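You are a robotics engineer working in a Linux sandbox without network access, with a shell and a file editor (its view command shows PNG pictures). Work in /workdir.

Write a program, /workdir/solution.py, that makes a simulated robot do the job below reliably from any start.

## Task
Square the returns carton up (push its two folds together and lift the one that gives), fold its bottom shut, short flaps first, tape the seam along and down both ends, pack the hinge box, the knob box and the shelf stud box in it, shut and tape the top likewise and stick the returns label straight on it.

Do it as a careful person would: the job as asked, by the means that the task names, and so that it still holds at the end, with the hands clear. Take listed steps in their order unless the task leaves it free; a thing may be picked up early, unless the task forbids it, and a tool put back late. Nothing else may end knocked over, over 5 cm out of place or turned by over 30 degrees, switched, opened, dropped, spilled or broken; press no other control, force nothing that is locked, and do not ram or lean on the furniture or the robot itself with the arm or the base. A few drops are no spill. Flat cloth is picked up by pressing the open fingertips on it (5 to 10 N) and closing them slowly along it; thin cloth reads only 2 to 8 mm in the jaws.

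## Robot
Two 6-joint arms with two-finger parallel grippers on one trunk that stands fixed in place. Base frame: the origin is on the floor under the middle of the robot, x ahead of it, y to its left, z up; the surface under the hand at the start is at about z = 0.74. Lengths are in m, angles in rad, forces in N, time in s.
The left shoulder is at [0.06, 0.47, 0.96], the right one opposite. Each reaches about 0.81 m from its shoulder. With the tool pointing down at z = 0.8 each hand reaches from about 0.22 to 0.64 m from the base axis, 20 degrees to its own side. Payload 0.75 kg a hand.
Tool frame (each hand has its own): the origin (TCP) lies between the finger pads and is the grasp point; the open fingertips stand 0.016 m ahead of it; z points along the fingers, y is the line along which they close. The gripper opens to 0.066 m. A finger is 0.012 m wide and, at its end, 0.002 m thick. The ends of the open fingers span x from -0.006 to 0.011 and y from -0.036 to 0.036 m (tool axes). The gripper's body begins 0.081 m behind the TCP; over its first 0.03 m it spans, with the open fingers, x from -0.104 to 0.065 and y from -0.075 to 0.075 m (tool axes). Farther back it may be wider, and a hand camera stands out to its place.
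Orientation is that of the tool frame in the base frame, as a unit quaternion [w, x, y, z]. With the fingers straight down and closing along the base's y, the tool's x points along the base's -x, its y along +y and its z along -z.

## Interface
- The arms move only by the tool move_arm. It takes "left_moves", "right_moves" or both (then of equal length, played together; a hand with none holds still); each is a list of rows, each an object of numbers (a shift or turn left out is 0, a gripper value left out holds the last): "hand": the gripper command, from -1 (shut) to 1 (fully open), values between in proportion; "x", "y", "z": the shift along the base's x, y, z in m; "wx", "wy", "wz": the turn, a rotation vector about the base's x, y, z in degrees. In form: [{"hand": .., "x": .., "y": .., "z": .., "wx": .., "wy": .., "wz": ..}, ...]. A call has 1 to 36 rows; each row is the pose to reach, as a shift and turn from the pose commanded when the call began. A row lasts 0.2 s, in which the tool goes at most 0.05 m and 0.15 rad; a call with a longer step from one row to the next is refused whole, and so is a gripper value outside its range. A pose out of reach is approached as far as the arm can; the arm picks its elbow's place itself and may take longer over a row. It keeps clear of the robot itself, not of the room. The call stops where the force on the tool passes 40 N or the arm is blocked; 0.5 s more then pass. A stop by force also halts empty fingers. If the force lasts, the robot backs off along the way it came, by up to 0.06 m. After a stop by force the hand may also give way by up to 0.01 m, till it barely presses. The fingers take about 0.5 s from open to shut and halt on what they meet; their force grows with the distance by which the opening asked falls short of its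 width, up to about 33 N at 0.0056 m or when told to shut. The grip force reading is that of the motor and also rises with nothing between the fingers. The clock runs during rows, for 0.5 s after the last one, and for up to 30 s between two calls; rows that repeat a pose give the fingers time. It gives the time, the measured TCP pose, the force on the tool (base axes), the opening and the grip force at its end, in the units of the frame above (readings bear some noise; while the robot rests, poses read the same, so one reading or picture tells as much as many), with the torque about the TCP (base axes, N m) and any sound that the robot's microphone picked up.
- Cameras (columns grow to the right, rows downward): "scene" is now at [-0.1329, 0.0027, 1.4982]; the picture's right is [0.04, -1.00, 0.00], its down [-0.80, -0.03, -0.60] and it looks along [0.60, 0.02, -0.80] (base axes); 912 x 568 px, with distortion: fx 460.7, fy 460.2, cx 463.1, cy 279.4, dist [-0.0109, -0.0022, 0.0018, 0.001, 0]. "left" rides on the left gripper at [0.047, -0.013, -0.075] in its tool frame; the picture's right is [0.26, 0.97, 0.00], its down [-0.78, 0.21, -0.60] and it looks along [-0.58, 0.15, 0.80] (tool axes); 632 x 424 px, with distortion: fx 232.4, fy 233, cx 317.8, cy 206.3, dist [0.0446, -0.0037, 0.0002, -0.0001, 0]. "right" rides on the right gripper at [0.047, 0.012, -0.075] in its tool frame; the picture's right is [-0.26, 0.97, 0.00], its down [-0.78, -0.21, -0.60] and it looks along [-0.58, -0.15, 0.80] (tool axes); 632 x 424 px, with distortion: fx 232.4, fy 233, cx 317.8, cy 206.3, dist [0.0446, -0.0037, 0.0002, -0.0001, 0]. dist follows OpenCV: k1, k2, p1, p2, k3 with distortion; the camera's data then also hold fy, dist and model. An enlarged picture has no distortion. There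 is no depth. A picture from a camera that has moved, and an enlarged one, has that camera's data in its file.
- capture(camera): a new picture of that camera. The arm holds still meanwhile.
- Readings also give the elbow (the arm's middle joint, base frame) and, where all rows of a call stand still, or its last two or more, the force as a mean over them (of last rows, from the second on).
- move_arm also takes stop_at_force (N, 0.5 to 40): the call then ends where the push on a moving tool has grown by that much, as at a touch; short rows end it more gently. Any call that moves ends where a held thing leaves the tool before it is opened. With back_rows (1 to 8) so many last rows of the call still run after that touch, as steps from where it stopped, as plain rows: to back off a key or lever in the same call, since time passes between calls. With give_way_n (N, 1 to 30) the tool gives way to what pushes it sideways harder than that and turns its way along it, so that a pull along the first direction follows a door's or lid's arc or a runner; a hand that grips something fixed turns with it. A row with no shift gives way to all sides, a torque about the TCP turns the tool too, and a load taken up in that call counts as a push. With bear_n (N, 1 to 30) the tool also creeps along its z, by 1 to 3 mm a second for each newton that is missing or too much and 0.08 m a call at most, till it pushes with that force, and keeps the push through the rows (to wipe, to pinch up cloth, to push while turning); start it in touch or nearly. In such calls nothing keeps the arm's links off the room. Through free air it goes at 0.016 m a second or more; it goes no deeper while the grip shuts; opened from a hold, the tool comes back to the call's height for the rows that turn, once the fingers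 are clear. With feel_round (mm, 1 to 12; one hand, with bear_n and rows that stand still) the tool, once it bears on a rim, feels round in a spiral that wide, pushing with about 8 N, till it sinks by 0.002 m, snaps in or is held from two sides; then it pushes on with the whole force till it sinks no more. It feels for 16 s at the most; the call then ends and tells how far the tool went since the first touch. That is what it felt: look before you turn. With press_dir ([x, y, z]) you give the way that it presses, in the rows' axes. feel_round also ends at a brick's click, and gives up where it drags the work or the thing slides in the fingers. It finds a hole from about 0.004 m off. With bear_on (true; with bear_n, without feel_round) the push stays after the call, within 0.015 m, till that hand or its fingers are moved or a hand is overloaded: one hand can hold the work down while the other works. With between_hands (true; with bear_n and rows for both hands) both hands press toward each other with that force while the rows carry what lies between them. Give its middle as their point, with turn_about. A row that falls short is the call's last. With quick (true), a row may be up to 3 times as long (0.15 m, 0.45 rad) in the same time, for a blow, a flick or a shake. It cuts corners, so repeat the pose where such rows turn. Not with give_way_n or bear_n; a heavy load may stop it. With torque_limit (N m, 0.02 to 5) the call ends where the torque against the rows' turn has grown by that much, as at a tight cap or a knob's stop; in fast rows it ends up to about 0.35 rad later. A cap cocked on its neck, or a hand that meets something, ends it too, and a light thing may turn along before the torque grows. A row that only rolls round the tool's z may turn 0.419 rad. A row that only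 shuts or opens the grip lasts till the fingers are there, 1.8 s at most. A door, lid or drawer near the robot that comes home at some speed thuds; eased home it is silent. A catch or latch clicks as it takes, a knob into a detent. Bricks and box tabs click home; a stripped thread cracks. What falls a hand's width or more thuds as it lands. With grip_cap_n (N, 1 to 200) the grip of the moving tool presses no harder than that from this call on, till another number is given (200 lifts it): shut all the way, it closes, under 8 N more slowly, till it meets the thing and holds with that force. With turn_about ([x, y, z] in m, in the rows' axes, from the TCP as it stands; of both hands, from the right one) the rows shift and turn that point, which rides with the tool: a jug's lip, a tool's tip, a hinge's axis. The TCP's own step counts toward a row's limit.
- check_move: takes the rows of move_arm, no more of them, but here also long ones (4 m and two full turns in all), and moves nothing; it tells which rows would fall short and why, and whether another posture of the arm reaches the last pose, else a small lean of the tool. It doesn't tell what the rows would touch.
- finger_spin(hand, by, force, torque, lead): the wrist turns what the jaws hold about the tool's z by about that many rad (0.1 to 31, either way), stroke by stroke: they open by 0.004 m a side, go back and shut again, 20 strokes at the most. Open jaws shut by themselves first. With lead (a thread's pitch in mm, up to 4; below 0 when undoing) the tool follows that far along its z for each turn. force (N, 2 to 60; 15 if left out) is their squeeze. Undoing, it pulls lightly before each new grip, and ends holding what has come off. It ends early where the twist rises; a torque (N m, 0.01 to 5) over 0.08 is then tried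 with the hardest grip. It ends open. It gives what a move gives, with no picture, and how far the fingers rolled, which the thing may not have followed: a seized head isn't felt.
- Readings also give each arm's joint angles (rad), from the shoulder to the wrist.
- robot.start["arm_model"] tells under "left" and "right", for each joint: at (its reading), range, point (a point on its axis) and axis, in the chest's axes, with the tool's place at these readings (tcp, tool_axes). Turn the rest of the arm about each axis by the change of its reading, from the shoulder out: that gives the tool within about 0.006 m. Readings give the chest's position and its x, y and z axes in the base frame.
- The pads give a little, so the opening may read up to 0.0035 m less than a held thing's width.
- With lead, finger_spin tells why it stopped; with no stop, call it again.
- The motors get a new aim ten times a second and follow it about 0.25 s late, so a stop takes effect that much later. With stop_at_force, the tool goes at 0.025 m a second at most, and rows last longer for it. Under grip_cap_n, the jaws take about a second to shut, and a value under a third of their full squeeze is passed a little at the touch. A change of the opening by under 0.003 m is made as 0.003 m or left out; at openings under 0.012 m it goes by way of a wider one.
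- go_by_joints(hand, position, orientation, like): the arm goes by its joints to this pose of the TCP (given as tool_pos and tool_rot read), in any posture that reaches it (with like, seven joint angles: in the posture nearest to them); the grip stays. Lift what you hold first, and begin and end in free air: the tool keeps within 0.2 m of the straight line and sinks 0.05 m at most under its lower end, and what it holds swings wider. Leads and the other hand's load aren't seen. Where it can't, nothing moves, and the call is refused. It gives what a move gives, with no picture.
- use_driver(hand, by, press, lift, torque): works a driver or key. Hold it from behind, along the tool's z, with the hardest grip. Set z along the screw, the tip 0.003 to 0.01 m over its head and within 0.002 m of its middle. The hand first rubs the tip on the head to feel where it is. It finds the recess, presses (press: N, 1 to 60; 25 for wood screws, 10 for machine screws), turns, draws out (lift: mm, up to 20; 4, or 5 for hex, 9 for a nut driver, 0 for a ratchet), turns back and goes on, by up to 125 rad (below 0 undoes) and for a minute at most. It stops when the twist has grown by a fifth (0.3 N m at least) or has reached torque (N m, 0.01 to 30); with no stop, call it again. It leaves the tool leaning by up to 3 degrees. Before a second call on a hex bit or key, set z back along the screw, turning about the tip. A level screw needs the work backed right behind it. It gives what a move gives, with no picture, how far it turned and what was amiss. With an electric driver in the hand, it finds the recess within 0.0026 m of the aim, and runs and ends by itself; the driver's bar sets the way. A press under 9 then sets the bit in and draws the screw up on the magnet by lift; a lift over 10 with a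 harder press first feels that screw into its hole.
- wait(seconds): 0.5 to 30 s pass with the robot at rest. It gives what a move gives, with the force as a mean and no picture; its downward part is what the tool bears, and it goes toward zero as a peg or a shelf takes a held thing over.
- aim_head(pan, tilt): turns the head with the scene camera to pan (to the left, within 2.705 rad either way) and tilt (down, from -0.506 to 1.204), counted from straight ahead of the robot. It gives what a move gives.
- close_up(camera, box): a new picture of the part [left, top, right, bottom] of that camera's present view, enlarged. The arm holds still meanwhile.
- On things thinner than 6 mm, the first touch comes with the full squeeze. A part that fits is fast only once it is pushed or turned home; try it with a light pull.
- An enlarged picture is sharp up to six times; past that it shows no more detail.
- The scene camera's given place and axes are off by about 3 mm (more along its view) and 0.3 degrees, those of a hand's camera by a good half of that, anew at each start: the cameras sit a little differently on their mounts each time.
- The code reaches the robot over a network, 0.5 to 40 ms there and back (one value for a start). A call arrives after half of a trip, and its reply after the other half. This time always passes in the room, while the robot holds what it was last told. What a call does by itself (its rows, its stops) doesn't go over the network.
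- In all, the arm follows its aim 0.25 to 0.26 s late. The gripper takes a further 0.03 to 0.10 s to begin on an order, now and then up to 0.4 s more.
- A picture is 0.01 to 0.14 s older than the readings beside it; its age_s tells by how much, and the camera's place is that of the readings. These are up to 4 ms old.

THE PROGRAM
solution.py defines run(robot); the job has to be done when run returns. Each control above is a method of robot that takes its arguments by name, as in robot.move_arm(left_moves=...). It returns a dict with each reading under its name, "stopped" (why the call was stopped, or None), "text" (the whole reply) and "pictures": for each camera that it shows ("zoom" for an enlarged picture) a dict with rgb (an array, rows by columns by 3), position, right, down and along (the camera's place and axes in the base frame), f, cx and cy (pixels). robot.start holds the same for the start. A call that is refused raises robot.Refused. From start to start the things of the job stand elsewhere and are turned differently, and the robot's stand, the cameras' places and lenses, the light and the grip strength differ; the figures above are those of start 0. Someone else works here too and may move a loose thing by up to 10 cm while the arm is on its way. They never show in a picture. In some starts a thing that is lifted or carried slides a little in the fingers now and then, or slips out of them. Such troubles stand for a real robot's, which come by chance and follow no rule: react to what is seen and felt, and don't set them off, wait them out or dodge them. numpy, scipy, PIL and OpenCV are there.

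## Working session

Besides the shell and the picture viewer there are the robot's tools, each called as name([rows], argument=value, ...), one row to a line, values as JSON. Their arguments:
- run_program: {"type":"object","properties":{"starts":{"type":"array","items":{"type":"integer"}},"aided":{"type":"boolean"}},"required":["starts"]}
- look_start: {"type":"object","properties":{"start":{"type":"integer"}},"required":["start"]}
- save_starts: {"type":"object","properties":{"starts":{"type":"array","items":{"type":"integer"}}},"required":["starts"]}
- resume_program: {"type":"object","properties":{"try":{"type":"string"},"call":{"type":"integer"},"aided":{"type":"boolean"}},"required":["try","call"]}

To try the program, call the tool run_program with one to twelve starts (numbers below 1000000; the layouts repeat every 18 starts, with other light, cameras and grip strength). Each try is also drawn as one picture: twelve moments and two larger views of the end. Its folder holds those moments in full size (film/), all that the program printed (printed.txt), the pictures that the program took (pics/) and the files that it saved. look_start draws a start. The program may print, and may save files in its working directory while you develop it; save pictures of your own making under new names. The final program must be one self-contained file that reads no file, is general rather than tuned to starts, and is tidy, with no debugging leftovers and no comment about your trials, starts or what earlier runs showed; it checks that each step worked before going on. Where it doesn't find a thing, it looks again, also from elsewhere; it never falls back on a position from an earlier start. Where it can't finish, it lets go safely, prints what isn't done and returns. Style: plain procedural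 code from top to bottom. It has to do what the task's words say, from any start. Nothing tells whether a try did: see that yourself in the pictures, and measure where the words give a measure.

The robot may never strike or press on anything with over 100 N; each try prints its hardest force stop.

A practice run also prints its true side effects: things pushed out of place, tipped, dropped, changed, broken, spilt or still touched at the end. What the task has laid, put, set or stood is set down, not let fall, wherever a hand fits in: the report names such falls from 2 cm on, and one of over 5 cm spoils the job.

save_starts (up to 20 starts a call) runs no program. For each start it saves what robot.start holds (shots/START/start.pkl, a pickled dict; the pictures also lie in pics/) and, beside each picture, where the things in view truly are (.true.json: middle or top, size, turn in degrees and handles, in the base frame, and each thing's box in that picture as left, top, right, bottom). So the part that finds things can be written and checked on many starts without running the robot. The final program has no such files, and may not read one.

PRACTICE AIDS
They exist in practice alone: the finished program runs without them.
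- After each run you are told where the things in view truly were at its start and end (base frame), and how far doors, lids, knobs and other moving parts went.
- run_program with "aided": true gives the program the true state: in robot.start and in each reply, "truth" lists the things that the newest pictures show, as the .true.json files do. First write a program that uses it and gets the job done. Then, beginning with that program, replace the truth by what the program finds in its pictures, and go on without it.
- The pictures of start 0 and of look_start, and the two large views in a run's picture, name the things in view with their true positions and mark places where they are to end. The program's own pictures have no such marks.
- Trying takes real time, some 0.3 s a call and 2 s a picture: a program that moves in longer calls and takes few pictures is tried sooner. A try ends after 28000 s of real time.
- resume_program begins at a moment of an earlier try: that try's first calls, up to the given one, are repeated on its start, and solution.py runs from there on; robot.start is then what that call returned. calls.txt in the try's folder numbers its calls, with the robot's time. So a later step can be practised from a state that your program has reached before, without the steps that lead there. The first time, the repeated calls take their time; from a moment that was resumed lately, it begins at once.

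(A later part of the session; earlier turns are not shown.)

```bash
cd /workdir && cat src/b_vision.py
```

```text
# -------------------------------------------------------------- the things

BOXES = {'hinge box': ('green', 0.1, 0.052, 0.038), 'knob box': ('yellow', 0.08, 0.045, 0.038),
         'shelf stud box': ('red', 0.065, 0.042, 0.028)}
# Where each goes in the carton, along its seam and over its floor, so that the short flaps can swing past them.
PACKING = (('hinge box', 0.028, 0), ('knob box', -0.034, 0), ('shelf stud box', 0.003, 0.038))
LABEL_LONG, LABEL_WIDE, LABEL_HEIGHT = 0.114, 0.076, TABLE + 0.075

# The carton: half its outer length and width, its flaps, and the height of its middle either way up.
HALF_LONG, HALF_WIDE, FLAP = 0.1135, 0.0785, 0.075
BOTTOM_UP, UPRIGHT = TABLE + 0.126, TABLE + 0.052

# The tape gun in its own axes: toward the nose, toward the top of the roll, along the roll's axle.
ROLLER, ROLL, GUN_GRIP = vec(0.1415, -0.0505, 0), vec(0.036, 0.0085, 0), vec(-0.046, -0.0175, 0)
GUN_HALF, GUN_SAG = 0.029, 0.015
GUN_AS_TAKEN = vec(-0.044, 0.0175, -0.007), np.diag([-1.0, 1, -1])
NOSE = ROLLER + vec(0, -0.01, -GUN_HALF)


def cuboid(centre, R, size):
    return centre + (vec(*np.ndindex(2, 2, 2)) - 0.5) * size @ R.T


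def drum(centre, radius, length):
    return np.array([centre + heading(a) * radius + Z * length * s for a in range(0, 360, 24) for s in (-0.5, 0.5)])


def gun_parts():
    return {'roll': drum(ROLL, 0.054, 0.05), 'roller': drum(ROLLER, 0.012, 2 * GUN_HALF),
            'hub': drum(ROLL, 0.037, 0), 'handle': cuboid(vec(-0.0915, -0.0175, 0), np.eye(3), vec(0.123, 0.018, 0.034))}


def panels(middle, u, e, t, flaps, far_flaps):
    """Walls and flaps of the carton: its long walls run along u, its short ones along e and its tube along t.

    The flaps at the end that t points to, and those at the other, are bent inward by these angles,
    in the order: long at -e, long at +e, short at -u, short at +u.
    """
    walls = [(-e * HALF_WIDE, u * HALF_LONG), (e * HALF_WIDE, u * HALF_LONG),
             (-u * HALF_LONG, e * HALF_WIDE), (u * HALF_LONG, e * HALF_WIDE)]
    parts = []
    for i, (out, along) in enumerate(walls):
        inward = unit(along * (out @ along) / (along @ along) - out)
        parts.append([middle + out + along * a + t * b for a in (-1, 1) for b in (-0.05, 0.05)])
        for end, angle in ((t, flaps[i]), (-t, far_flaps[i])):
            reach = (end * cos(angle) + inward * sin(angle)) * FLAP
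            parts.append([middle + out + end * 0.05 + along * a + reach * b for a in (-0.97, 0.97) for b in (0, 1)])
    return np.array(parts)


def lying_panels(x, y, yaw, skew):
    """The carton on its front wall, with (x, y) under its middle."""
    u = heading(yaw)
    e = u * cos(skew) + Z * sin(skew)
    return panels(vec(x, y, TABLE + 0.004 + 0.075 * e[2]), u, e, heading(yaw + 90), [0] * 4, [0] * 4)


def standing_panels(z, x, y, yaw, skew, *flaps):
    return panels(vec(x, y, z), heading(yaw), heading(yaw + skew), Z, flaps, [0 if z == BOTTOM_UP else 90] * 4)


# ------------------------------------------------------------------ seeing

def project(picture, points):
    d = np.asarray(points) - picture['position']
    depth = np.maximum(d @ picture['along'], 0.01)
    x, y = d @ picture['right'] / depth, d @ picture['down'] / depth
    if 'dist' in picture:
        r2 = np.minimum(x * x + y * y, 4)
        bulge = 1 + picture['dist'][0] * r2 + picture['dist'][1] * r2 * r2
        x, y = x * bulge, y * bulge
    return np.stack([picture['cx'] + picture['f'] * x, picture['cy'] + picture['f'] * y], -1)


def on_level(picture, pixel, z):
    """Where a pixel's ray meets the height z, lens distortion aside."""
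    ray = (picture['along'] + picture['right'] * (pixel[0] - picture['cx']) / picture['f']
           + picture['down'] * (pixel[1] - picture['cy']) / picture['f'])
    return picture['position'] + ray * (z - picture['position'][2]) / min(ray[2], -0.01)


def sample(picture, layer, points):
    where = project(picture, points).astype(np.float32)
    return cv2.remap(layer.astype(np.float32), where[..., 0], where[..., 1], cv2.INTER_LINEAR)


def log_colour(picture):
    return np.log(cv2.GaussianBlur(picture['rgb'].astype(np.float32), (0, 0), 0.9) + 4)


def wood_colour(picture, points):
    """The middling colour of the brighter half of these points of the table."""
    seen = sample(picture, log_colour(picture), points).reshape(-1, 3)
    seen = seen[(seen[:, 0] > seen[:, 2]) & (seen.min(1) > 2)]
    if len(seen) < 50:
        raise RuntimeError('the table is not in view')
    return np.median(seen[seen.mean(1) >= np.median(seen.mean(1))], axis=0)


def sort_colours(picture, wood):
    """Adds masks of the colours, judged against the table's wood so that the light does not matter."""
    r, g, b = np.moveaxis(log_colour(picture) - wood, -1, 0)
    red, yellow = r - g, g - b
    picture.update(
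        green=(red < -0.3) & (yellow > -0.2), yellow=(yellow > 0.35) & (yellow - 2.6 * red > 0.1),
        red=(red > 0.36) & (yellow < 0.3), blue=(red < -0.3) & (yellow < -0.42),
        orange=(red > 0.17) & (yellow > 0.27) & (yellow - 2.6 * red < 0.1),
        card=(red > 0.05) & (red < 0.42) & (yellow > -0.03), wood=(np.abs(red) <= 0.05) & (np.abs(yellow) < 0.11),
        white=(yellow < -0.11) & (red > -0.3) & (g > -0.25), dark=(yellow < -0.1) & (red > -0.3) & (g < -0.55))
    return picture


def look(camera='scene'):
    """A picture with its colours sorted. A camera's first one has to show the table, to learn the wood's colour."""
    picture = dict(call('capture', camera=camera)['pictures'][camera])
    for key in ('position', 'right', 'down', 'along'):
        picture[key] = np.asarray(picture[key], float)
    S[camera + ' view'] = picture
    if camera + ' wood' not in S:
        middle, half = (vec(0.47, -0.11, 0), (0.13, 0.49)) if camera == 'scene' else (measured(camera)[0], (0.15, 0.15))
        grid = np.stack(np.meshgrid(*[np.arange(-h, h, 0.005) for h in half], 0), -1)[:, :, 0]
        S[camera + ' wood'] = wood_colour(picture, at_height(middle, TABLE) + grid)
    return sort_colours(picture, S[camera + ' wood'])


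def look_close(point, size):
    """An enlarged view from the head of a region that is about size high."""
    view = S['scene view']
    height, width = view['rgb'].shape[:2]
    half = min(view['f'] * size / 2 / ((point - view['position']) @ view['along']), height / 2 - 1)
    half = vec(half * width / height, half)
    centre = np.clip(project(view, point), half, vec(width, height) - half)
    picture = dict(call('close_up', camera='scene', box=np.r_[centre - half, centre + half].astype(int).tolist())
                   ['pictures']['zoom'])
    for key in ('position', 'right', 'down', 'along'):
        picture[key] = np.asarray(picture[key], float)
    picture.update(rgb=cv2.resize(picture['rgb'], None, fx=0.5, fy=0.5, interpolation=cv2.INTER_AREA),
                   f=picture['f'] / 2, cx=picture['cx'] / 2 - 0.25, cy=picture['cy'] / 2 - 0.25)
    return sort_colours(picture, S['scene wood'])


def morph(mask, operation, size):
    return cv2.morphologyEx(mask.astype(np.uint8), operation, np.ones((size, size), np.uint8)) > 0


def patches(mask, most=4):
    """The largest connected parts of a mask."""
    count, labels, stats, _ = cv2.connectedComponentsWithStats(mask.astype(np.uint8))
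    return [labels == i + 1 for i in np.argsort(-stats[1:, cv2.CC_STAT_AREA])[:most]
            if stats[i + 1, cv2.CC_STAT_AREA] >= 30]


def hull(mask):
    outline = cv2.convexHull(cv2.findNonZero(mask.astype(np.uint8)))
    return cv2.fillConvexPoly(np.zeros(mask.shape, np.uint8), outline, 1) > 0


def middle_of(mask):
    return np.argwhere(mask).mean(0)[::-1]


def draw(picture, parts):
    """The silhouette of convex parts, each given by its corners."""
    canvas = np.zeros(picture['rgb'].shape[:2], np.uint8)
    for corners in (project(picture, parts) * 16).astype(np.int32):
        cv2.fillConvexPoly(canvas, cv2.convexHull(corners), 1, cv2.LINE_8, 4)
    return canvas


def fit(picture, layers, guesses, steps, stiffness=0.0):
    """Fits shapes to masks. A layer is (mask, pixels that tell nothing, parts as a function of the values).

    Gives the best values and how well shapes and masks then overlap, from 0 to 1. A value that strays by its
    step from the first guess costs its stiffness, as a share of the masks' area.
    """
    weights = [np.where(mask, 1, np.where(hidden, 0, -1)).astype(np.float32) for mask, hidden, _ in layers]
    area = max(sum(mask.sum() for mask, _, _ in layers), 1)
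    steps, first = vec(*steps), vec(*guesses[0])

    def cost(values):
        cover = 0
        for weight, (_, _, parts) in zip(weights, layers):
            canvas = draw(picture, parts(*values))
            x, y, w, h = cv2.boundingRect(canvas)
            cover += np.sum(weight[y:y + h, x:x + w] * canvas[y:y + h, x:x + w])
        return np.sum(stiffness * ((values - first) / steps) ** 2) - cover / area

    values = min((vec(*guess) for guess in guesses), key=cost)
    for scale in (1, -0.5, 0.25):
        simplex = np.vstack([values, values + np.diag(steps * scale)])
        values = minimize(cost, values, method='Nelder-Mead',
                          options=dict(initial_simplex=simplex, maxfev=40 * len(values), fatol=2e-4, xatol=1e3)).x
    drawn = [draw(picture, parts(*values)) > 0 for _, _, parts in layers]
    both = sum((shape & mask).sum() for shape, (mask, _, _) in zip(drawn, layers))
    either = sum((shape & ~hidden | mask).sum() for shape, (mask, hidden, _) in zip(drawn, layers))
    return values, both / max(either, 1)


def on_table(point):
    return S['near edge'] - 0.04 < point[0] < 0.9 and -0.95 < point[1] < S['left edge'] + 0.02


def find_cuboid(picture, candidates, hidden, size, z):
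    """Middle and yaw of the level cuboid that fits one of the masks; None if none fits."""
    parts = lambda x, y, yaw: [cuboid(vec(x, y, z), turn(Z, yaw), size)]
    for mask in map(hull, candidates):
        x, y, _ = on_level(picture, middle_of(mask), z)
        if on_table((x, y)) and 0.45 < mask.sum() / max(draw(picture, parts(x, y, 45)).sum(), 1) < 1.6:
            values, match = fit(picture, [(mask, hidden, parts)],
                                [(x, y, yaw) for yaw in range(-90, 90, 12)], (0.005, 0.005, 8))
            if match > 0.7:
                return vec(values[0], values[1], z), wrap(values[2], 180)


def box_masks(picture, name):
    """Patches of a box's colour, joined across the white panels on it."""
    gap = int(picture['f'] * 0.012 / (picture['position'][2] - TABLE)) | 1
    return patches(morph(picture[BOXES[name][0]], cv2.MORPH_CLOSE, gap), 8)


def find_box(picture, name):
    size = vec(*BOXES[name][1:])
    return find_cuboid(picture, box_masks(picture, name), picture['dark'], size, TABLE + size[2] / 2)


def label_masks(picture):
    """White patches that dark surrounds."""
    around = morph(picture['dark'], cv2.MORPH_DILATE, 7)
    return [mask for mask in patches(morph(picture['white'], cv2.MORPH_OPEN, 4), 16)
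            if np.mean(around[morph(hull(mask), cv2.MORPH_GRADIENT, 3)]) > 0.6]


def find_label(picture):
    """The label on its feeder: its middle, and the heading from its free end to the other."""
    return find_cuboid(picture, label_masks(picture), False, vec(LABEL_LONG, LABEL_WIDE, 0), LABEL_HEIGHT)


def find_held_label(picture, pinch, yaw):
    """The label that sticks out from the fingers at pinch: the middle of its pinched end, and its heading."""
    def parts(x, y, yaw, droop):
        along = heading(yaw) * cos(droop) - Z * sin(droop)
        return [[vec(x, y, pinch[2]) + along * a * LABEL_LONG + heading(yaw + 90) * b * LABEL_WIDE
                 for a in (0, 1) for b in (-0.5, 0.5)]]

    near = draw(picture, parts(*pinch[:2], yaw, 25)) > 0
    paper = [mask for mask in patches(morph(picture['white'], cv2.MORPH_OPEN, 3), 8) if near[mask].mean() > 0.3]
    if paper:
        values, match = fit(picture, [(hull(np.any(paper, axis=0)), picture['dark'], parts)],
                            [(*pinch[:2], yaw, 25)], (0.006, 0.006, 5, 8), vec(0.001, 0, 0, 0.001))
        return match > 0.7 and (vec(*values[:2], pinch[2]), values[2])


def lying_gun(x, y, yaw, face):
    """Middle and axes of the gun on the table; face is 1 with the roll to the left of the handle, else -1."""
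    return vec(x, y, TABLE + GUN_HALF), turn(Z, yaw) @ np.diag([1, face, face])


def find_gun(picture):
    """The tape gun lying on one of its sides, as (x, y, yaw, face), from its blue hub and handle."""
    parts, best = gun_parts(), (0.7, None)
    blue = [(hull(mask), on_level(picture, middle_of(mask), TABLE + 0.045))
            for mask in patches(morph(picture['blue'], cv2.MORPH_OPEN, 3), 8)]
    blue = [found for found in blue if on_table(found[1] + X * 0.05)][:3]
    for (hub, front), (handle, back), face in ((a, b, face) for a in blue for b in blue for face in (1, -1)):
        if 0.08 < np.linalg.norm(front - back) < 0.17:
            def placed(part, lift):
                return lambda x, y, yaw: [vec(x, y, TABLE + lift) + parts[part] @ lying_gun(x, y, yaw, face)[1].T]
            yaw = bearing(front - back) - 11.5 * face
            x, y, _ = front - lying_gun(0, 0, yaw, face)[1] @ ROLL
            values, match = fit(picture, [(hub, False, placed('hub', 0.054)),
                                          (handle, picture['dark'], placed('handle', GUN_HALF))],
                                [(x, y, yaw)], (0.005, 0.005, 3))
            best = max(best, (match, (*values, face)), key=lambda found: found[0])
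    return best[1]


def find_hanging_gun(picture, middle, R):
    """Corrects the middle and axes of the gun in the hand for a slip, a shift and two turns; None if it is not there."""
    def pose(slip, aside, swing, tilt):
        swung = R @ turn(Y, swing) @ turn(Z, tilt)
        return middle + R @ (GUN_GRIP + X * slip + Z * aside) - swung @ GUN_GRIP, swung

    placed = lambda part: lambda *values: [pose(*values)[0] + part @ pose(*values)[1].T]
    tape = np.vstack([gun_parts()['roll'], drum(ROLLER, 0.012, 0.05)])
    layers = []
    for colour, part in (('blue', gun_parts()['handle']), ('orange', tape)):
        near = morph(draw(picture, placed(part)(0, 0, 0, 0)), cv2.MORPH_DILATE, 15)
        found = [mask for mask in patches(morph(picture[colour], cv2.MORPH_OPEN, 3), 8) if near[mask].mean() > 0.3]
        if not found:
            return None
        layers.append((np.any(found, axis=0), picture['dark'], placed(part)))
    values, match = fit(picture, layers, [(0, 0, swing, 0) for swing in (0, -20, -10, 10, 20)], (0.01, 0.005, 4, 3),
                        vec(0.005, 0, 0, 0.004))
    return pose(*values) if match > 0.5 else None


def find_tape(picture, O, yaw):
    """The places along the seam that are seen to be bare, and whether tape runs down the near wall."""
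    u, n = heading(yaw), heading(yaw + 90)

    def bare(point, run):
        points = np.array([[point + run * a + n * b for a in (-0.004, 0, 0.004)] for b in np.linspace(-0.018, 0.018, 10)])
        tape, card = (sample(picture, mask, points).sum() for mask in (picture['orange'], picture['card'] & ~picture['orange']))
        return card > max(tape, 4)

    gaps = [along for along in np.linspace(-0.099, 0.099, 10) if bare(lid(O) + u * along, u)]
    return gaps, not any(bare(lid(O) - u * HALF_LONG - Z * down, Z) for down in (0.016, 0.037))


def find_table(picture):
    """The table's near and left edges, and the leaflet that stands on it as blocks."""
    xs, ys = np.arange(0.2, 1.1, 0.005), np.arange(-0.95, 0.8, 0.005)
    grid = np.stack(np.meshgrid(xs, ys, TABLE, indexing='ij'), -1)[:, :, 0]
    wood = patches(morph(sample(picture, picture['wood'] | picture['card'], grid) > 0.5, cv2.MORPH_OPEN, 5), 1)
    if not wood:
        return None
    rows, columns = wood[0].any(1), wood[0].any(0)
    near = np.median(xs[wood[0].argmax(0)][columns])
    left = np.median(ys[::-1][wood[0][:, ::-1].argmax(1)][rows])
    paper = (sample(picture, picture['white'], grid) > 0.5) & morph(hull(wood[0]), cv2.MORPH_ERODE, 5)
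    blocks = []
    for sheet in patches(morph(paper, cv2.MORPH_CLOSE, 3), 1):
        sheet = hull(sheet)
        across = np.flatnonzero(sheet.any(0))
        if len(across) > 50:
            inner = across[len(across) // 4:-len(across) // 4]
            slope, x0 = np.polyfit(ys[inner], xs[sheet.argmax(0)[inner]], 1)
            foot = ys[across][xs[sheet.argmax(0)[across]] < x0 + slope * ys[across] + 0.03]
            yaw = -np.degrees(np.arctan(slope))
            middle = vec(x0 + slope * foot.mean(), foot.mean(), 0)
            blocks = [block(middle + heading(yaw) * (0.1 + back), yaw, 0.2, np.ptp(foot) + 0.02, TABLE + top)
                      for back, top in ((0, 0.06), (0.02, 0.13), (0.045, 0.2), (0.07, 0.27))]
    return near, left, blocks


def find_carton(picture, parts, guess, steps, stiffness=0.0):
    """Fits the carton to the card in view; the first values are x, y and yaw."""
    card = patches(morph(picture['card'], cv2.MORPH_OPEN, 3), 6)
    near = morph(draw(picture, parts(*guess)), cv2.MORPH_DILATE, 9)
    card = [mask for i, mask in enumerate(card) if i == 0 or near[mask].mean() > 0.7]
    if not card:
        return vec(*guess), 0
    card = np.any(card, axis=0)
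    shift = on_level(picture, middle_of(card), 0.83) - on_level(picture, middle_of(near), 0.83) if near.any() else 0 * X
    guesses = [guess] + [(guess[0] + shift[0] * k, guess[1] + shift[1] * k, guess[2] + yaw, *guess[3:])
                         for yaw in sorted(range(-75, 91, 15), key=abs) for k in (0.5, 1)]
    beside = picture['wood'] | picture['white'] & ~hull(card)
    return fit(picture, [(card, ~beside, parts)], guesses, steps, stiffness)
```

```bash
cd /workdir && cat src/c_poses.py src/d_places.py src/e_find.py src/f_boxes.py
```

```text
# ------------------------------------------------------ poses for the steps
# Each function gives poses, or (left, right) pairs of them, for a carton whose middle is at O and whose seam
# has the heading yaw. The same poses serve to choose the places to work at and to do the work.

def dragging(hand, point, lean):
    """Shut fingertips on a point, leaning out from the shoulder."""
    return tip_at(point, leaning(unit((point - shoulder(hand)) * FLAT), lean), -1, TIP_EDGE)


def on_box(centre, way, lean, above, grip):
    """Fingers astride a box whose length lies along way."""
    return tip_at(at_height(centre, TABLE + 0.015 + above) + way * 0.014, leaning(way, lean), grip)


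def at_folds(F, yaw, gap, skew=0):
    """Open fingertips against the two folds of the lying carton, whose walls stand at skew."""
    u, share = heading(yaw), max(skew - 25, 0) / 65
    return (tip_at(F - u * (0.185 + gap), leaning(u, 45 + 5 * share), 1),
            tip_at(F + u * (0.035 + gap + 0.15 * cos(skew)) + Z * 0.15 * sin(skew), leaning(-u, 30 + 25 * share), 1))


def on_flap(hinge, yaw, rise, grip):
    """Pinches a flap that points from its hinge toward the robot, risen by some degrees."""
    along = Z * sin(rise) - heading(yaw + 90) * cos(rise)
    return hinge + along * 0.055, axes(-along, heading(yaw)), grip


def upper_hinge(F, yaw, skew):
    """Where the upper bottom flap of the lying tube is hinged."""
    return F + heading(yaw) * (0.15 * cos(skew) - 0.075) - heading(yaw + 90) * 0.05 + Z * (0.004 + 0.15 * sin(skew))


def standing_up(O, skew):
    """Carries the upper bottom flap of the lying tube up and over, so that it comes to stand around O."""
    height = 0.15 * sin(skew)
    feet = at_height(O, TABLE) - X * height / 2 - Y * 0.04 * cos(skew)
    radius, last = np.hypot(0.175, height), np.degrees(np.arctan2(0.175, -height))
    return [on_flap(feet + (Z * sin(a) - X * cos(a)) * radius, -90, rise, -1)
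            for a, rise in zip(np.linspace(75, last, 5), np.linspace(75, 88, 5))]


def short_flap_pinch(O, yaw, skew, lean, grip, bends=(0, 0)):
    """Fingers astride both short flaps of the standing tube, which are bent inward by some degrees."""
    u, e = heading(yaw), heading(yaw + skew)
    pair = []
    for s, bend in zip((-1, 1), bends):
        out = np.cross(e, Z) * s
        along = Z * cos(lean) + out * sin(lean)
        pair.append((O + u * s * 0.1115 - e * 0.015 + Z * 0.048 + (Z * cos(bend) - out * sin(bend)) * 0.055,
                     turn(np.cross(e, along), 22) @ axes(-along, -e), grip))
    return pair


def folding(O, way, half, angle, radius, lean):
    """Open fingers on the backs of two facing flaps that stand at an angle; way runs from the left to the right one."""
    spot = vec(-0.006 + 0.017 * np.clip((angle - 30) / 50, 0, 1), 0, 0.016)
    return [tip_at(O + Z * 0.05 - inward * half + (inward * sin(angle) + Z * cos(angle)) * radius
                   + (Z * sin(angle) - inward * cos(angle)) * 0.0035, leaning(inward, lean), 1, spot)
            for inward in (way, -way)]


def first_folds(O, yaw):
    return [folding(O - Z * 0.002, heading(yaw), 0.11, *stage) for stage in (
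        (-25, 0.062, 38), (15, 0.062, 38), (35, 0.06, 38), (55, 0.055, 38), (75, 0.05, 38), (110, 0.042, 38),
        (138, 0.04, 32))]


def deep_folds(O, yaw):
    """Shut fingertips push the short flaps on, down between the standing long ones and out toward their walls."""
    u, n = heading(yaw), heading(yaw + 90)
    return [[tip_at(O + Z * 0.0475 + n * 0.03 - inward * 0.11 + (inward * sin(angle) + Z * cos(angle)) * radius
                    + (Z * sin(angle) - inward * cos(angle)) * 0.005, axes(n * 0.32 + inward * slant - Z, -n), -1)
             for inward in (u, -u)] for angle, radius, slant in (
        (40, 0.055, 0.35), (70, 0.05, 0.35), (95, 0.047, 0.32), (120, 0.043, 0.24), (145, 0.04, 0.12), (170, 0.04, 0.03))]


def closing(O, yaw, angle):
    """Open fingers on the backs of both long flaps."""
    return folding(O + Z * 0.001 - heading(yaw) * 0.025, heading(yaw - 90), 0.075, angle, 0.064 - angle * 1e-4, 55)


def turning(O, yaw, normal, gap, shut=True):
    """Shut fingertips on two facing walls; normal is the heading that the left one of them faces.

    The hands lie flatter and lower on a carton that is not shut, to keep off its standing flaps.
    """
    half = HALF_LONG if abs(wrap(normal - yaw, 180)) < 45 else HALF_WIDE
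    lean, swerve, height = (38, 42, 0.03) if shut else (58, 28, -0.005)
    spot, middle = heading(normal) * (half + gap), O + Z * height
    way = heading(normal + np.clip(90 - normal, -swerve, swerve))
    return tip_at(middle + spot, leaning(-way, lean), -1), tip_at(middle - spot, leaning(way, lean), -1)


def turning_round(O, shut=True):
    """The ends of the strokes that turn the carton all the way round."""
    return [turning(O, normal - side, normal, 0.02, shut) for normal in (44, 136) for side in (0, 90)]


def lid(O):
    """The middle of the carton's shut upper face."""
    return O + Z * 0.055


def on_lid(O, yaw, along, across, above, hand, grip):
    """Fingertips on the shut long flaps, reaching in from the hand's side."""
    n = heading(yaw + 90)
    return tip_at(lid(O) + heading(yaw) * along + n * across + Z * above, leaning(-n * SIDE[hand], 58), grip, TIP_EDGE)


def holding_seam(O, yaw, above):
    """The left fingers lie across the near half of the seam and keep both long flaps down."""
    return on_lid(O, yaw, -0.065, -0.022, above, 'left', 0)


def gun_axes(yaw, tilt):
    nose = heading(yaw) * cos(tilt) - Z * sin(tilt)
    top = heading(yaw) * sin(tilt) + Z * cos(tilt)
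    return np.column_stack([nose, top, np.cross(nose, top)])


def gun_in_hand():
    """The gun's middle and axes in the right tool's frame."""
    return S['gun in hand']


def roller_in_hand():
    offset, in_hand = gun_in_hand()
    return offset + in_hand @ ROLLER


def gun_load():
    offset, in_hand = gun_in_hand()
    return offset + np.vstack([gun_parts()['roll'][::3], gun_parts()['roller'][::5]]) @ in_hand.T


def holding_gun(point, R, spot=ROLLER):
    """The right hand's pose that gives the gun the axes R and puts a spot of it on a point."""
    offset, in_hand = gun_in_hand()
    return tip_at(point, R @ in_hand.T, -1, offset + in_hand @ spot)


def rolling_up(gun, swerve):
    """From the gun on its side, the right hand rolls it upright on its nose, and lifts it."""
    middle, R = lying_gun(*gun)
    nose, upright = middle + R @ NOSE, gun_axes(swerve, 40)
    return ([holding_gun(nose + Z * 0.005 * min(share * 10, 1), part_turn(R, upright, share), NOSE)
             for share in np.linspace(0, 0.7, 8)] + [holding_gun(nose + vec(-0.05, 0, 0.08), upright, NOSE)])


def taping(O, yaw, along, above, tilt=100):
    """The gun, nose down, with its roller's axle this far along the seam and over the lid.

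    At the usual tilt the push on the lid and the drag of the tape together point at the grip and do not pry it open.
    """
    return holding_gun(lid(O) + heading(yaw) * along + Z * above, gun_axes(yaw, tilt))


def rolling_over(O, yaw, roll, gap, pitch):
    """The left fingertips are the pivot; the open right hand rolls the carton by the other long wall."""
    n, up = heading(yaw + 90), Z * cos(roll) + heading(yaw) * sin(roll)
    R = axes(n * cos(pitch) - up * sin(pitch), -up * cos(pitch) - n * sin(pitch))
    return (tip_at(O + n * (HALF_WIDE + gap), leaning(heading(yaw * 0.5 - 80), 62), -1),
            tip_at(O - n * (HALF_WIDE + gap), R, 1, vec(0.002, 0, 0.016)))


def flipping(start, end, yaw, gap=0):
    high = at_height(start, 0.937), at_height(end, 0.937)
    stages = ([(start, 180, -15)] + [(high[0] + (high[1] - high[0]) * k, 180 - 180 * k, 0) for k in np.linspace(0, 1, 13)]
              + [(end + Z * 0.02, 0, 25), (end, 0, 27)])
    return [rolling_over(O, yaw, roll, gap, pitch) for O, roll, pitch in stages]


def beside(O, yaw, across, above, lean):
    """Open fingertips at both sides of the seam."""
    n = heading(yaw + 90)
    return [tip_at(O + Z * above + n * s * across, leaning(-n * s, lean), 1) for s in (1, -1)]


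def spreading(O, yaw):
    return [beside(O, yaw, *stage) for stage in (
        (0.04, 0.15, 45), (0.04, 0.103, 42), (0.09, 0.098, 40), (0.115, 0.078, 35), (0.12, 0.053, 32), (0.117, 0.03, 30))]


def in_carton(O, yaw, along, above):
    """The left hand with a box across the open carton, this far above its floor."""
    n = heading(yaw + 90)
    return on_box(O + heading(yaw) * along - n * 0.01, -n, 16, 0.007 + above, None)


def short_folds(O, yaw):
    """Shut fingertips reach in from the sides: the left behind the near flap, the right behind the far one."""
    u = heading(yaw)
    return [[tip_at(O + Z * 0.0475 - inward * 0.11 + (inward * sin(angle) + Z * cos(angle)) * radius
                    + (Z * sin(angle) - inward * cos(angle)) * 0.006, leaning(heading(yaw + way), lean), -1)
             for inward, way in ((u, -65), (-u, 82))] for angle, radius, lean in (
        (-30, 0.06, 45), (0, 0.06, 45), (20, 0.06, 42), (40, 0.06, 38), (60, 0.06, 35), (80, 0.055, 32),
        (100, 0.05, 28), (120, 0.047, 24), (140, 0.045, 20), (160, 0.045, 20))]


def long_folds(O, yaw):
    """The long flaps are taken from outside, those of the top from below, as they have been spread."""
    start = ([closing(O, yaw, -45)] if O[2] == BOTTOM_UP else
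             [beside(O, yaw, *stage) for stage in ((0.175, 0.06, 55), (0.135, 0.068, 55), (0.11, 0.098, 55))])
    return start + [closing(O, yaw, angle) for angle in (0, 12, 25, 38, 52, 65, 78, 90, 96)]


def holding_label(point, yaw, pitch, grip):
    """The left hand, closing up and down, with its fingers pitched down along the heading yaw."""
    z = heading(yaw) * cos(pitch) - Z * sin(pitch)
    return point, axes(z, heading(yaw + 90)), grip


def at_feeder(label, along, above, pitch, swerve):
    """Half open fingertips, one over the other, this far in from the label's free end."""
    centre, yaw = label
    R = holding_label(centre, yaw + swerve, pitch, None)[1]
    return tip_at(centre + heading(yaw) * (along - LABEL_LONG / 2) + Z * above, R, 0.4)


def label_spot(O, yaw):
    return lid(O) + heading(yaw + 90) * 0.03


def dabbing(point, yaw):
    return tip_at(point, leaning(heading(yaw + 90), 30), -1, TIP_EDGE)


# ---------------------------------------------------------- places to work
# For a carton over the origin with its seam at some heading, each to_... function gives what a step needs:
# the poses of the left hand, those of the right hand, points that the carton and the tape gun take up,
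# and how far behind the table's near edge the carton's middle has to lie.

PLACES = np.array([(x, y, 0) for x in np.arange(0.31, 0.52, 0.01) for y in np.arange(-0.3, 0.1, 0.01)])
SEAM_YAWS = (-10, 0, -20, 10, -30)
SETBACK = {BOTTOM_UP: 0.115, UPRIGHT: 0.085}
LYING, BOTTOM, TOP = Z * TABLE, Z * BOTTOM_UP, Z * UPRIGHT


def footprint(yaw, half_long=HALF_LONG, half_wide=HALF_WIDE):
    return [heading(yaw) * a * half_long + heading(yaw + 90) * b * half_wide + Z * 0.75
            for a in np.linspace(-1, 1, 7) for b in np.linspace(-1, 1, 5)]


def to_drag(yaw):
    return [dragging('left', vec(0.4, -0.2, TABLE) - heading(yaw) * 0.13, 45)], [], footprint(yaw, 0.185, 0.125), 0.06


def to_square(yaw):
    left, right = zip(at_folds(LYING, yaw, 0.022), at_folds(LYING, yaw, 0, 40), at_folds(LYING, yaw, 0, 88))
    pinch = on_flap(upper_hinge(LYING, yaw, 48), yaw, 45, 0.6)
    return left, right + (pinch, shifted(pinch, -0.03 * pinch[1][:, 2])), footprint(yaw, 0.185, 0.125), 0.06


def to_stand(yaw):
    left, right = short_flap_pinch(BOTTOM, yaw, 48, 15, 0.6)
    return [left], [right] + standing_up(BOTTOM, 48), footprint(yaw, 0.165, 0.07), 0.09


def to_fold_short(yaw):
    pairs = [short_flap_pinch(BOTTOM, yaw, skew, 10, -1) for skew in (90, 143)]
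    return (*zip(*pairs, *first_folds(BOTTOM, yaw), *deep_folds(BOTTOM, yaw)), footprint(yaw), 0.1)


def to_turn(z, shut):
    disc = [point for yaw in range(0, 180, 30) for point in footprint(yaw)]
    return lambda yaw: (*zip(*turning_round(Z * z, shut)), disc, SETBACK[z])


def to_tape(z):
    def needs(yaw):
        poses = [taping(Z * z, yaw, *spot) for spot in ((-0.015, 0.012), (0.145, 0.06, 105), (0.145, -0.045, 105))]
        gun = hand_points(poses, gun_load())[:, len(GRIPPER) + len(FINGERS):].reshape(-1, 3)
        return [holding_seam(Z * z, yaw, 0)], poses, footprint(yaw) + list(gun), SETBACK[z]
    return needs


def to_shut(z):
    def needs(yaw):
        left, right = zip(*long_folds(Z * z, yaw))
        hold, tape, solid, setback = to_tape(z)(yaw)
        return list(left) + hold, list(right) + tape, solid, setback
    return needs


def to_lift(yaw):
    return (*zip(*flipping(BOTTOM, TOP, yaw)[:2]), footprint(yaw), 0.11)


def to_pack(yaw):
    left, right = zip(*flipping(BOTTOM, TOP, yaw)[1:], *spreading(TOP, yaw), *short_folds(TOP, yaw))
    boxes = [in_carton(TOP, yaw, along, above) for _, along, above in PACKING] + [in_carton(TOP, yaw, 0, 0.125)]
    legs = [heading(yaw) * 0.17 * cos(a) + heading(yaw + 90) * side * HALF_WIDE + Z * (0.937 + 0.17 * sin(a))
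            for a in (-40, -20, 0, 20) for side in (-1, 1)]
    shut_left, shut_right, solid, setback = to_shut(UPRIGHT)(yaw)
    return list(left) + boxes + shut_left, list(right) + shut_right, solid + legs, setback


def to_label(yaw):
    spot, u = label_spot(TOP, yaw), heading(yaw)
    return ([holding_label(spot - u * back + Z * above, yaw, 20, -1) for back, above in ((0.055, 0.08), (0.085, 0.01))],
            [dabbing(spot + u * along, yaw) for along in (-0.043, 0.04)], footprint(yaw), 0.085)


def margin(needs, yaw, blocks, places):
    left, right, solid, setback = needs(yaw)
    return np.min([clearance(np.array(solid), blocks, places), places[:, 0] - S['near edge'] - setback]
                  + [ease(hand, poses, blocks, places) for hand, poses in zip(HANDS, (left, right)) if poses], axis=0)


def choose(needs, yaws, here, blocks):
    """The place near here and the heading that suit a step best, and the margin that they leave."""
    best = None
    for rank, yaw in enumerate(yaws):
        margins = margin(needs, yaw, blocks, PLACES)
        scores = np.minimum(margins, 0.025) - 0.05 * np.linalg.norm(PLACES - here * FLAT, axis=1) - 0.001 * rank
        if best is None or scores.max() > best[0]:
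            best = scores.max(), PLACES[scores.argmax()], yaw, margins[scores.argmax()]
    return best[1:]


def suits(needs, O, yaw, best):
    """Whether the step can as well be done where the carton is."""
    return margin(needs, yaw, obstacles('carton'), (O * FLAT)[None])[0] > min(0.012, best - 0.006)


def plan_work():
    """Notes the room that the work on the carton will take, so that the boxes can be kept out of it."""
    blocks = obstacles('carton', *BOXES)
    here, yaw = S['carton']
    cloud = []
    for needs, yaws in ((to_square, (-90, -80, -100)), (to_stand, [-90]), (to_fold_short, [-90]),
                        (to_turn(BOTTOM_UP, False), [0]), (to_shut(BOTTOM_UP), SEAM_YAWS),
                        (to_turn(BOTTOM_UP, True), [0]), (to_pack, SEAM_YAWS)):
        here, yaw, _ = choose(needs, yaws, here, blocks)
        left, right, solid, _ = needs(yaw)
        cloud += [here + solid, here + hand_points(list(left) + list(right)).reshape(-1, 3)]
    S['work room'] = np.vstack(cloud)
    S['packing place'] = here, yaw


# ---------------------------------------------------------- keeping track

def face(pan, tilt=0.9):
    if S.get('gaze') != (pan, tilt):
        call('aim_head', pan=pan, tilt=tilt)
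        S['gaze'] = pan, tilt
    return look()


def search(what, finder):
    """Looks for a thing from the head; if need be with the empty hands out of the way and from other angles."""
    found = finder(face(-0.1))
    if found:
        return found
    stand_clear([hand for hand in HANDS if not S['busy'][hand]])
    for gaze in ((-0.1, 0.95), (-0.5, 0.9), (0.3, 0.9), (-0.1, 0.7)):
        found = finder(face(*gaze))
        if found:
            face(-0.1)
            return found
    raise RuntimeError('I cannot find ' + what)


def see(what, finder, place):
    """Finds a thing in an enlarged view of where it was, else by a search."""
    if what in S:
        found = finder(look_close(place(S[what]), 0.3))
        if found and np.linalg.norm(place(found) - place(S[what])) < 0.06:
            S[what] = found
            return found
    found = search('the ' + what, finder)
    S[what] = finder(look_close(place(found), 0.3)) or found
    return S[what]


def box_block(name, centre, yaw):
    return block(centre, yaw, *BOXES[name][1:3], TABLE + BOXES[name][3])


def see_box(name):
    centre, yaw = see(name, lambda picture: find_box(picture, name), lambda found: found[0])
    S['blocks'][name] = [box_block(name, centre, yaw)]
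    return centre, yaw


def see_label():
    centre, yaw = see('label', find_label, lambda found: found[0])
    S['blocks']['feeder'] = [block(centre + heading(yaw) * 0.026, yaw, 0.12, 0.118, LABEL_HEIGHT),
                             block(centre, yaw, LABEL_LONG, LABEL_WIDE, LABEL_HEIGHT)]
    return centre, yaw


def see_gun():
    found = see('tape gun', find_gun, lambda found: lying_gun(*found)[0])
    middle, R = lying_gun(*found)
    S['blocks']['gun'] = [block(middle + R @ spot, found[2], length, width, TABLE + 0.058) for spot, length, width in (
        (ROLL, 0.1, 0.1), (vec(-0.09, -0.0175, 0), 0.13, 0.024), (vec(0.11, -0.035, 0), 0.09, 0.06))]
    return found


def see_carton(parts, z, rest=(), steps=(), stiffness=0.0):
    """Finds the carton by a model of it; gives the model's values after x, y and yaw."""
    O, yaw = S['carton']

    def finder(picture):
        values, match = find_carton(picture, parts, (O[0], O[1], yaw, *rest), (0.01, 0.01, 4, *steps), stiffness)
        return match > 0.82 and list(values)

    x, y, yaw, *rest = finder(look_close(at_height(O, z + 0.03), 0.46)) or search('the carton', finder)
    corners = parts(x, y, yaw, *rest).reshape(-1, 3)
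    size = np.ptp(corners @ turn(Z, yaw), axis=0)
    S['carton'] = vec(x, y, z), yaw
    S['blocks']['carton'] = [block((x, y), yaw, size[0], size[1], corners[:, 2].max() + 0.004)]
    return rest


def see_flat():
    see_carton(lambda x, y, yaw: lying_panels(x, y, yaw, 2), TABLE)
    return S['carton']


def see_tube(skew):
    """Finds the carton on its feet with all flaps open; gives the angle between its walls and its short flaps' bends."""
    skew, *flaps = see_carton(lambda *values: standing_panels(BOTTOM_UP, *values), BOTTOM_UP, (skew, 0, 0, 0, 0),
                              (8, 10, 10, 10, 10), vec(0, 0, 0, 0, 1, 1, 1, 1) * 0.001)
    return skew, flaps[2:]


def see_standing():
    """Finds the squared carton, whose upper flaps stand about as noted (long ones, short ones)."""
    z, (long, short) = S['carton'][0][2], S['flaps']
    if min(long, short) >= 90:
        see_carton(lambda x, y, yaw: standing_panels(z, x, y, yaw, 90, 90, 90, 90, 90), z)
    else:
        see_carton(lambda x, y, yaw, *flaps: standing_panels(z, x, y, yaw, 90, *flaps), z, (long, long, short, short),
                   (10, 10, 10, 10), vec(0, 0, 0, 1, 1, 1, 1) * 0.001)
    return S['carton']


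def survey():
    stand_clear()
    S['near edge'], S['left edge'], S['blocks']['leaflet'] = search('the table', find_table)
    see_label()
    S['gun home'] = see_gun()
    for name in BOXES:
        see_box(name)
    card = search('the carton', lambda picture: patches(morph(picture['card'], cv2.MORPH_OPEN, 3), 1))[0]
    S['carton'] = on_level(S['scene view'], middle_of(card), TABLE), -90
    see_flat()
    see_flat()
    plan_work()


# --------------------------------------------------------------- the boxe


def box_grasp(hand, name, centre, yaw, blocks, leans=(16,)):
    """The margin, heading and lean of the best grasp on a box."""
    options = [(heading(yaw + back), lean) for lean in leans for back in (0, 180)]
    grip = jaws(BOXES[name][2] + 0.02)
    room, best = easiest(hand, [[on_box(centre, way, lean, above, grip) for above in (0, 0.06)]
                                for way, lean in options], blocks)
    return (room, *options[best])


def take_box(hand, name, way, lean):
    """Picks a box up, aiming by the hand's own camera."""
    centre, yaw = S[name]
    _, length, width, height = BOXES[name]
    grip_width = jaws(width + 0.02)
    travel(**{hand: on_box(centre, way, lean, 0.06, 1)})
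    for above in (0.04, None):
        found = find_box(look(hand), name)
        require(found and np.linalg.norm(found[0] - centre) < 0.035, 'the %s is not under the hand' % name)
        centre, way = found[0], heading(bearing(way) + wrap(found[1] - bearing(way), 180))
        if above:
            move(**{hand: on_box(centre, way, lean, above, 1)})
            settle([hand])
    move(**{hand: [on_box(centre, way, lean, above, grip_width) for above in (0.035, 0)]}, speed=0.08)
    require(lag(hand)[2] > -0.016, 'a finger has landed on the ' + name)
    settle([hand])
    grip([hand], -1, 15)
    require(0.022 < opening(hand) < 0.06, 'the fingers have missed the ' + name)
    p, R, _ = measured(hand)
    S['load'][hand] = (cuboid(centre, turn(Z, bearing(way)), vec(length, width, height)) - p) @ R
    S['busy'][hand], S['taken at'] = name, aim(hand)
    del S['blocks'][name]
    require(move(**{hand: raised(hand, aim(hand), 0.05)}, speed=0.12), 'the %s has slipped' % name)


def set_down(hand, pose):
    """Lowers the held box from just above the pose until it stands, and opens the fingers a little."""
    name = S['busy'][hand]
    move(**{hand: shifted(pose, Z * 0.022)}, speed=0.1)
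    settle([hand])
    require(opening(hand) > 0.022 and press([hand], -Z, 0.005, 0.04), 'the %s has not come to stand' % name)
    grip([hand], jaws(opening(hand) + 0.012))
    S['busy'][hand], S['load'][hand] = None, ()


def out_of_the_way(name, centre, yaw):
    """Whether a box may stay: clear of the work, and in the left hand's reach for packing."""
    blocks = obstacles(name, 'carton') + [block(*S['packing place'], 0.24, 0.3, 0.92)]
    return (distance(S['work room'], [box_block(name, centre, yaw)]).min() > 0.015
            and box_grasp('left', name, centre, yaw, blocks)[0] > 0.006)


def parking_place(hand, name, lean):
    """Where to put a box, as (middle, heading): out of the way if this hand can do that, else within the left's reach."""
    spots = np.array([(x, y, 0) for x in np.arange(S['near edge'] + 0.06, 0.6, 0.02)
                      for y in np.arange(-0.16, S['left edge'] - 0.06, 0.02)])
    blocks, best = obstacles(name), (0, None)
    room = S['work room'][S['work room'][:, 2] < TABLE + 0.06]
    beside = np.min(np.linalg.norm(spots[:, None, :2] - room[:, :2], axis=2), axis=1) - 0.06
    for yaw in range(-150, 181, 30):
        way = heading(yaw)
        later = [ease('left', [on_box(0 * Z, s * way, 16, above, 1) for above in (0, 0.06)], blocks, spots) for s in (1, -1)]
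        margins = np.min([ease(hand, [on_box(0 * Z, way, lean, above, 1) for above in (0, 0.06)], blocks, spots),
                          np.max(later, axis=0), clearance(np.array(footprint(yaw, 0.06, 0.05)), blocks, spots)], axis=0)
        scores = (np.where(margins > 0.004, 1 + np.minimum(margins, 0.025) + np.minimum(beside, 0.03), 0)
                  - 0.02 * np.linalg.norm(spots - S[name][0] * FLAT, axis=1))
        best = max(best, (scores.max(), (spots[scores.argmax()], way)), key=lambda found: found[0])
    return best[1]


def drag_box(name):
    """Slides a box that no hand can grasp to where one can, with a fingertip on its top."""
    centre, yaw = S[name]
    top, blocks = at_height(centre, TABLE + BOXES[name][3]), obstacles(name)
    body = footprint(yaw, BOXES[name][1] / 2, BOXES[name][2] / 2) + centre * FLAT
    for by in (heading(a) * far for far in (0.03, 0.05, 0.08, 0.11) for a in range(180, 540, 30)):
        if (clearance(body, blocks, np.outer((0.4, 0.7, 1), by)).min() > 0.003 and centre[0] + by[0] > S['near edge'] + 0.03
                and max(box_grasp(hand, name, centre + by, yaw, blocks, (16, 35, 50))[0] for hand in HANDS) > 0.012):
            for hand, lean in ((hand, lean) for lean in (20, 40, 60) for hand in HANDS):
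                way = [dragging(hand, top + shift, lean) for shift in (Z * 0.03, 0 * Z, by)]
                if ease(hand, way, blocks)[0] > 0.003:
                    travel(**{hand: way[0]})
                    require(press([hand], -Z, 0.009), 'the fingertip has missed the ' + name)
                    nudge([hand], by, speed=0.04)
                    nudge([hand], Z * 0.04)
                    return hand
    raise RuntimeError('no hand can get at the ' + name)


def shift_box(name):
    """Moves a box one step toward a place where it may stay."""
    centre, yaw = see_box(name)
    for hand in HANDS:
        room, way, lean = box_grasp(hand, name, centre, yaw, obstacles(name), (16, 35, 50))
        place = room > 0.004 and parking_place(hand, name, lean)
        if place:
            take_box(hand, name, way, lean)
            travel(**{hand: on_box(*place, lean, 0.05, None)}, exact=False)
            set_down(hand, on_box(*place, lean, 0, None))
            S[name] = at_height(place[0], centre[2]), bearing(place[1])
            S['blocks'][name] = [box_block(name, *S[name])]
            move(**{hand: raised(hand, aim(hand), 0.06)})
            break
    else:
        hand = drag_box(name)
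    stand_clear([hand])
    see_box(name)


def clear_boxes():
    """Moves the boxes that are in the way or hard to reach, those first that are easiest to take."""
    for _ in range(8):
        names = [name for name in BOXES if not out_of_the_way(name, *S[name])]
        if not names:
            return
        persist(shift_box, max(names, key=lambda name: box_grasp('left', name, *S[name], obstacles(name), (16, 35, 50))[0]))
```

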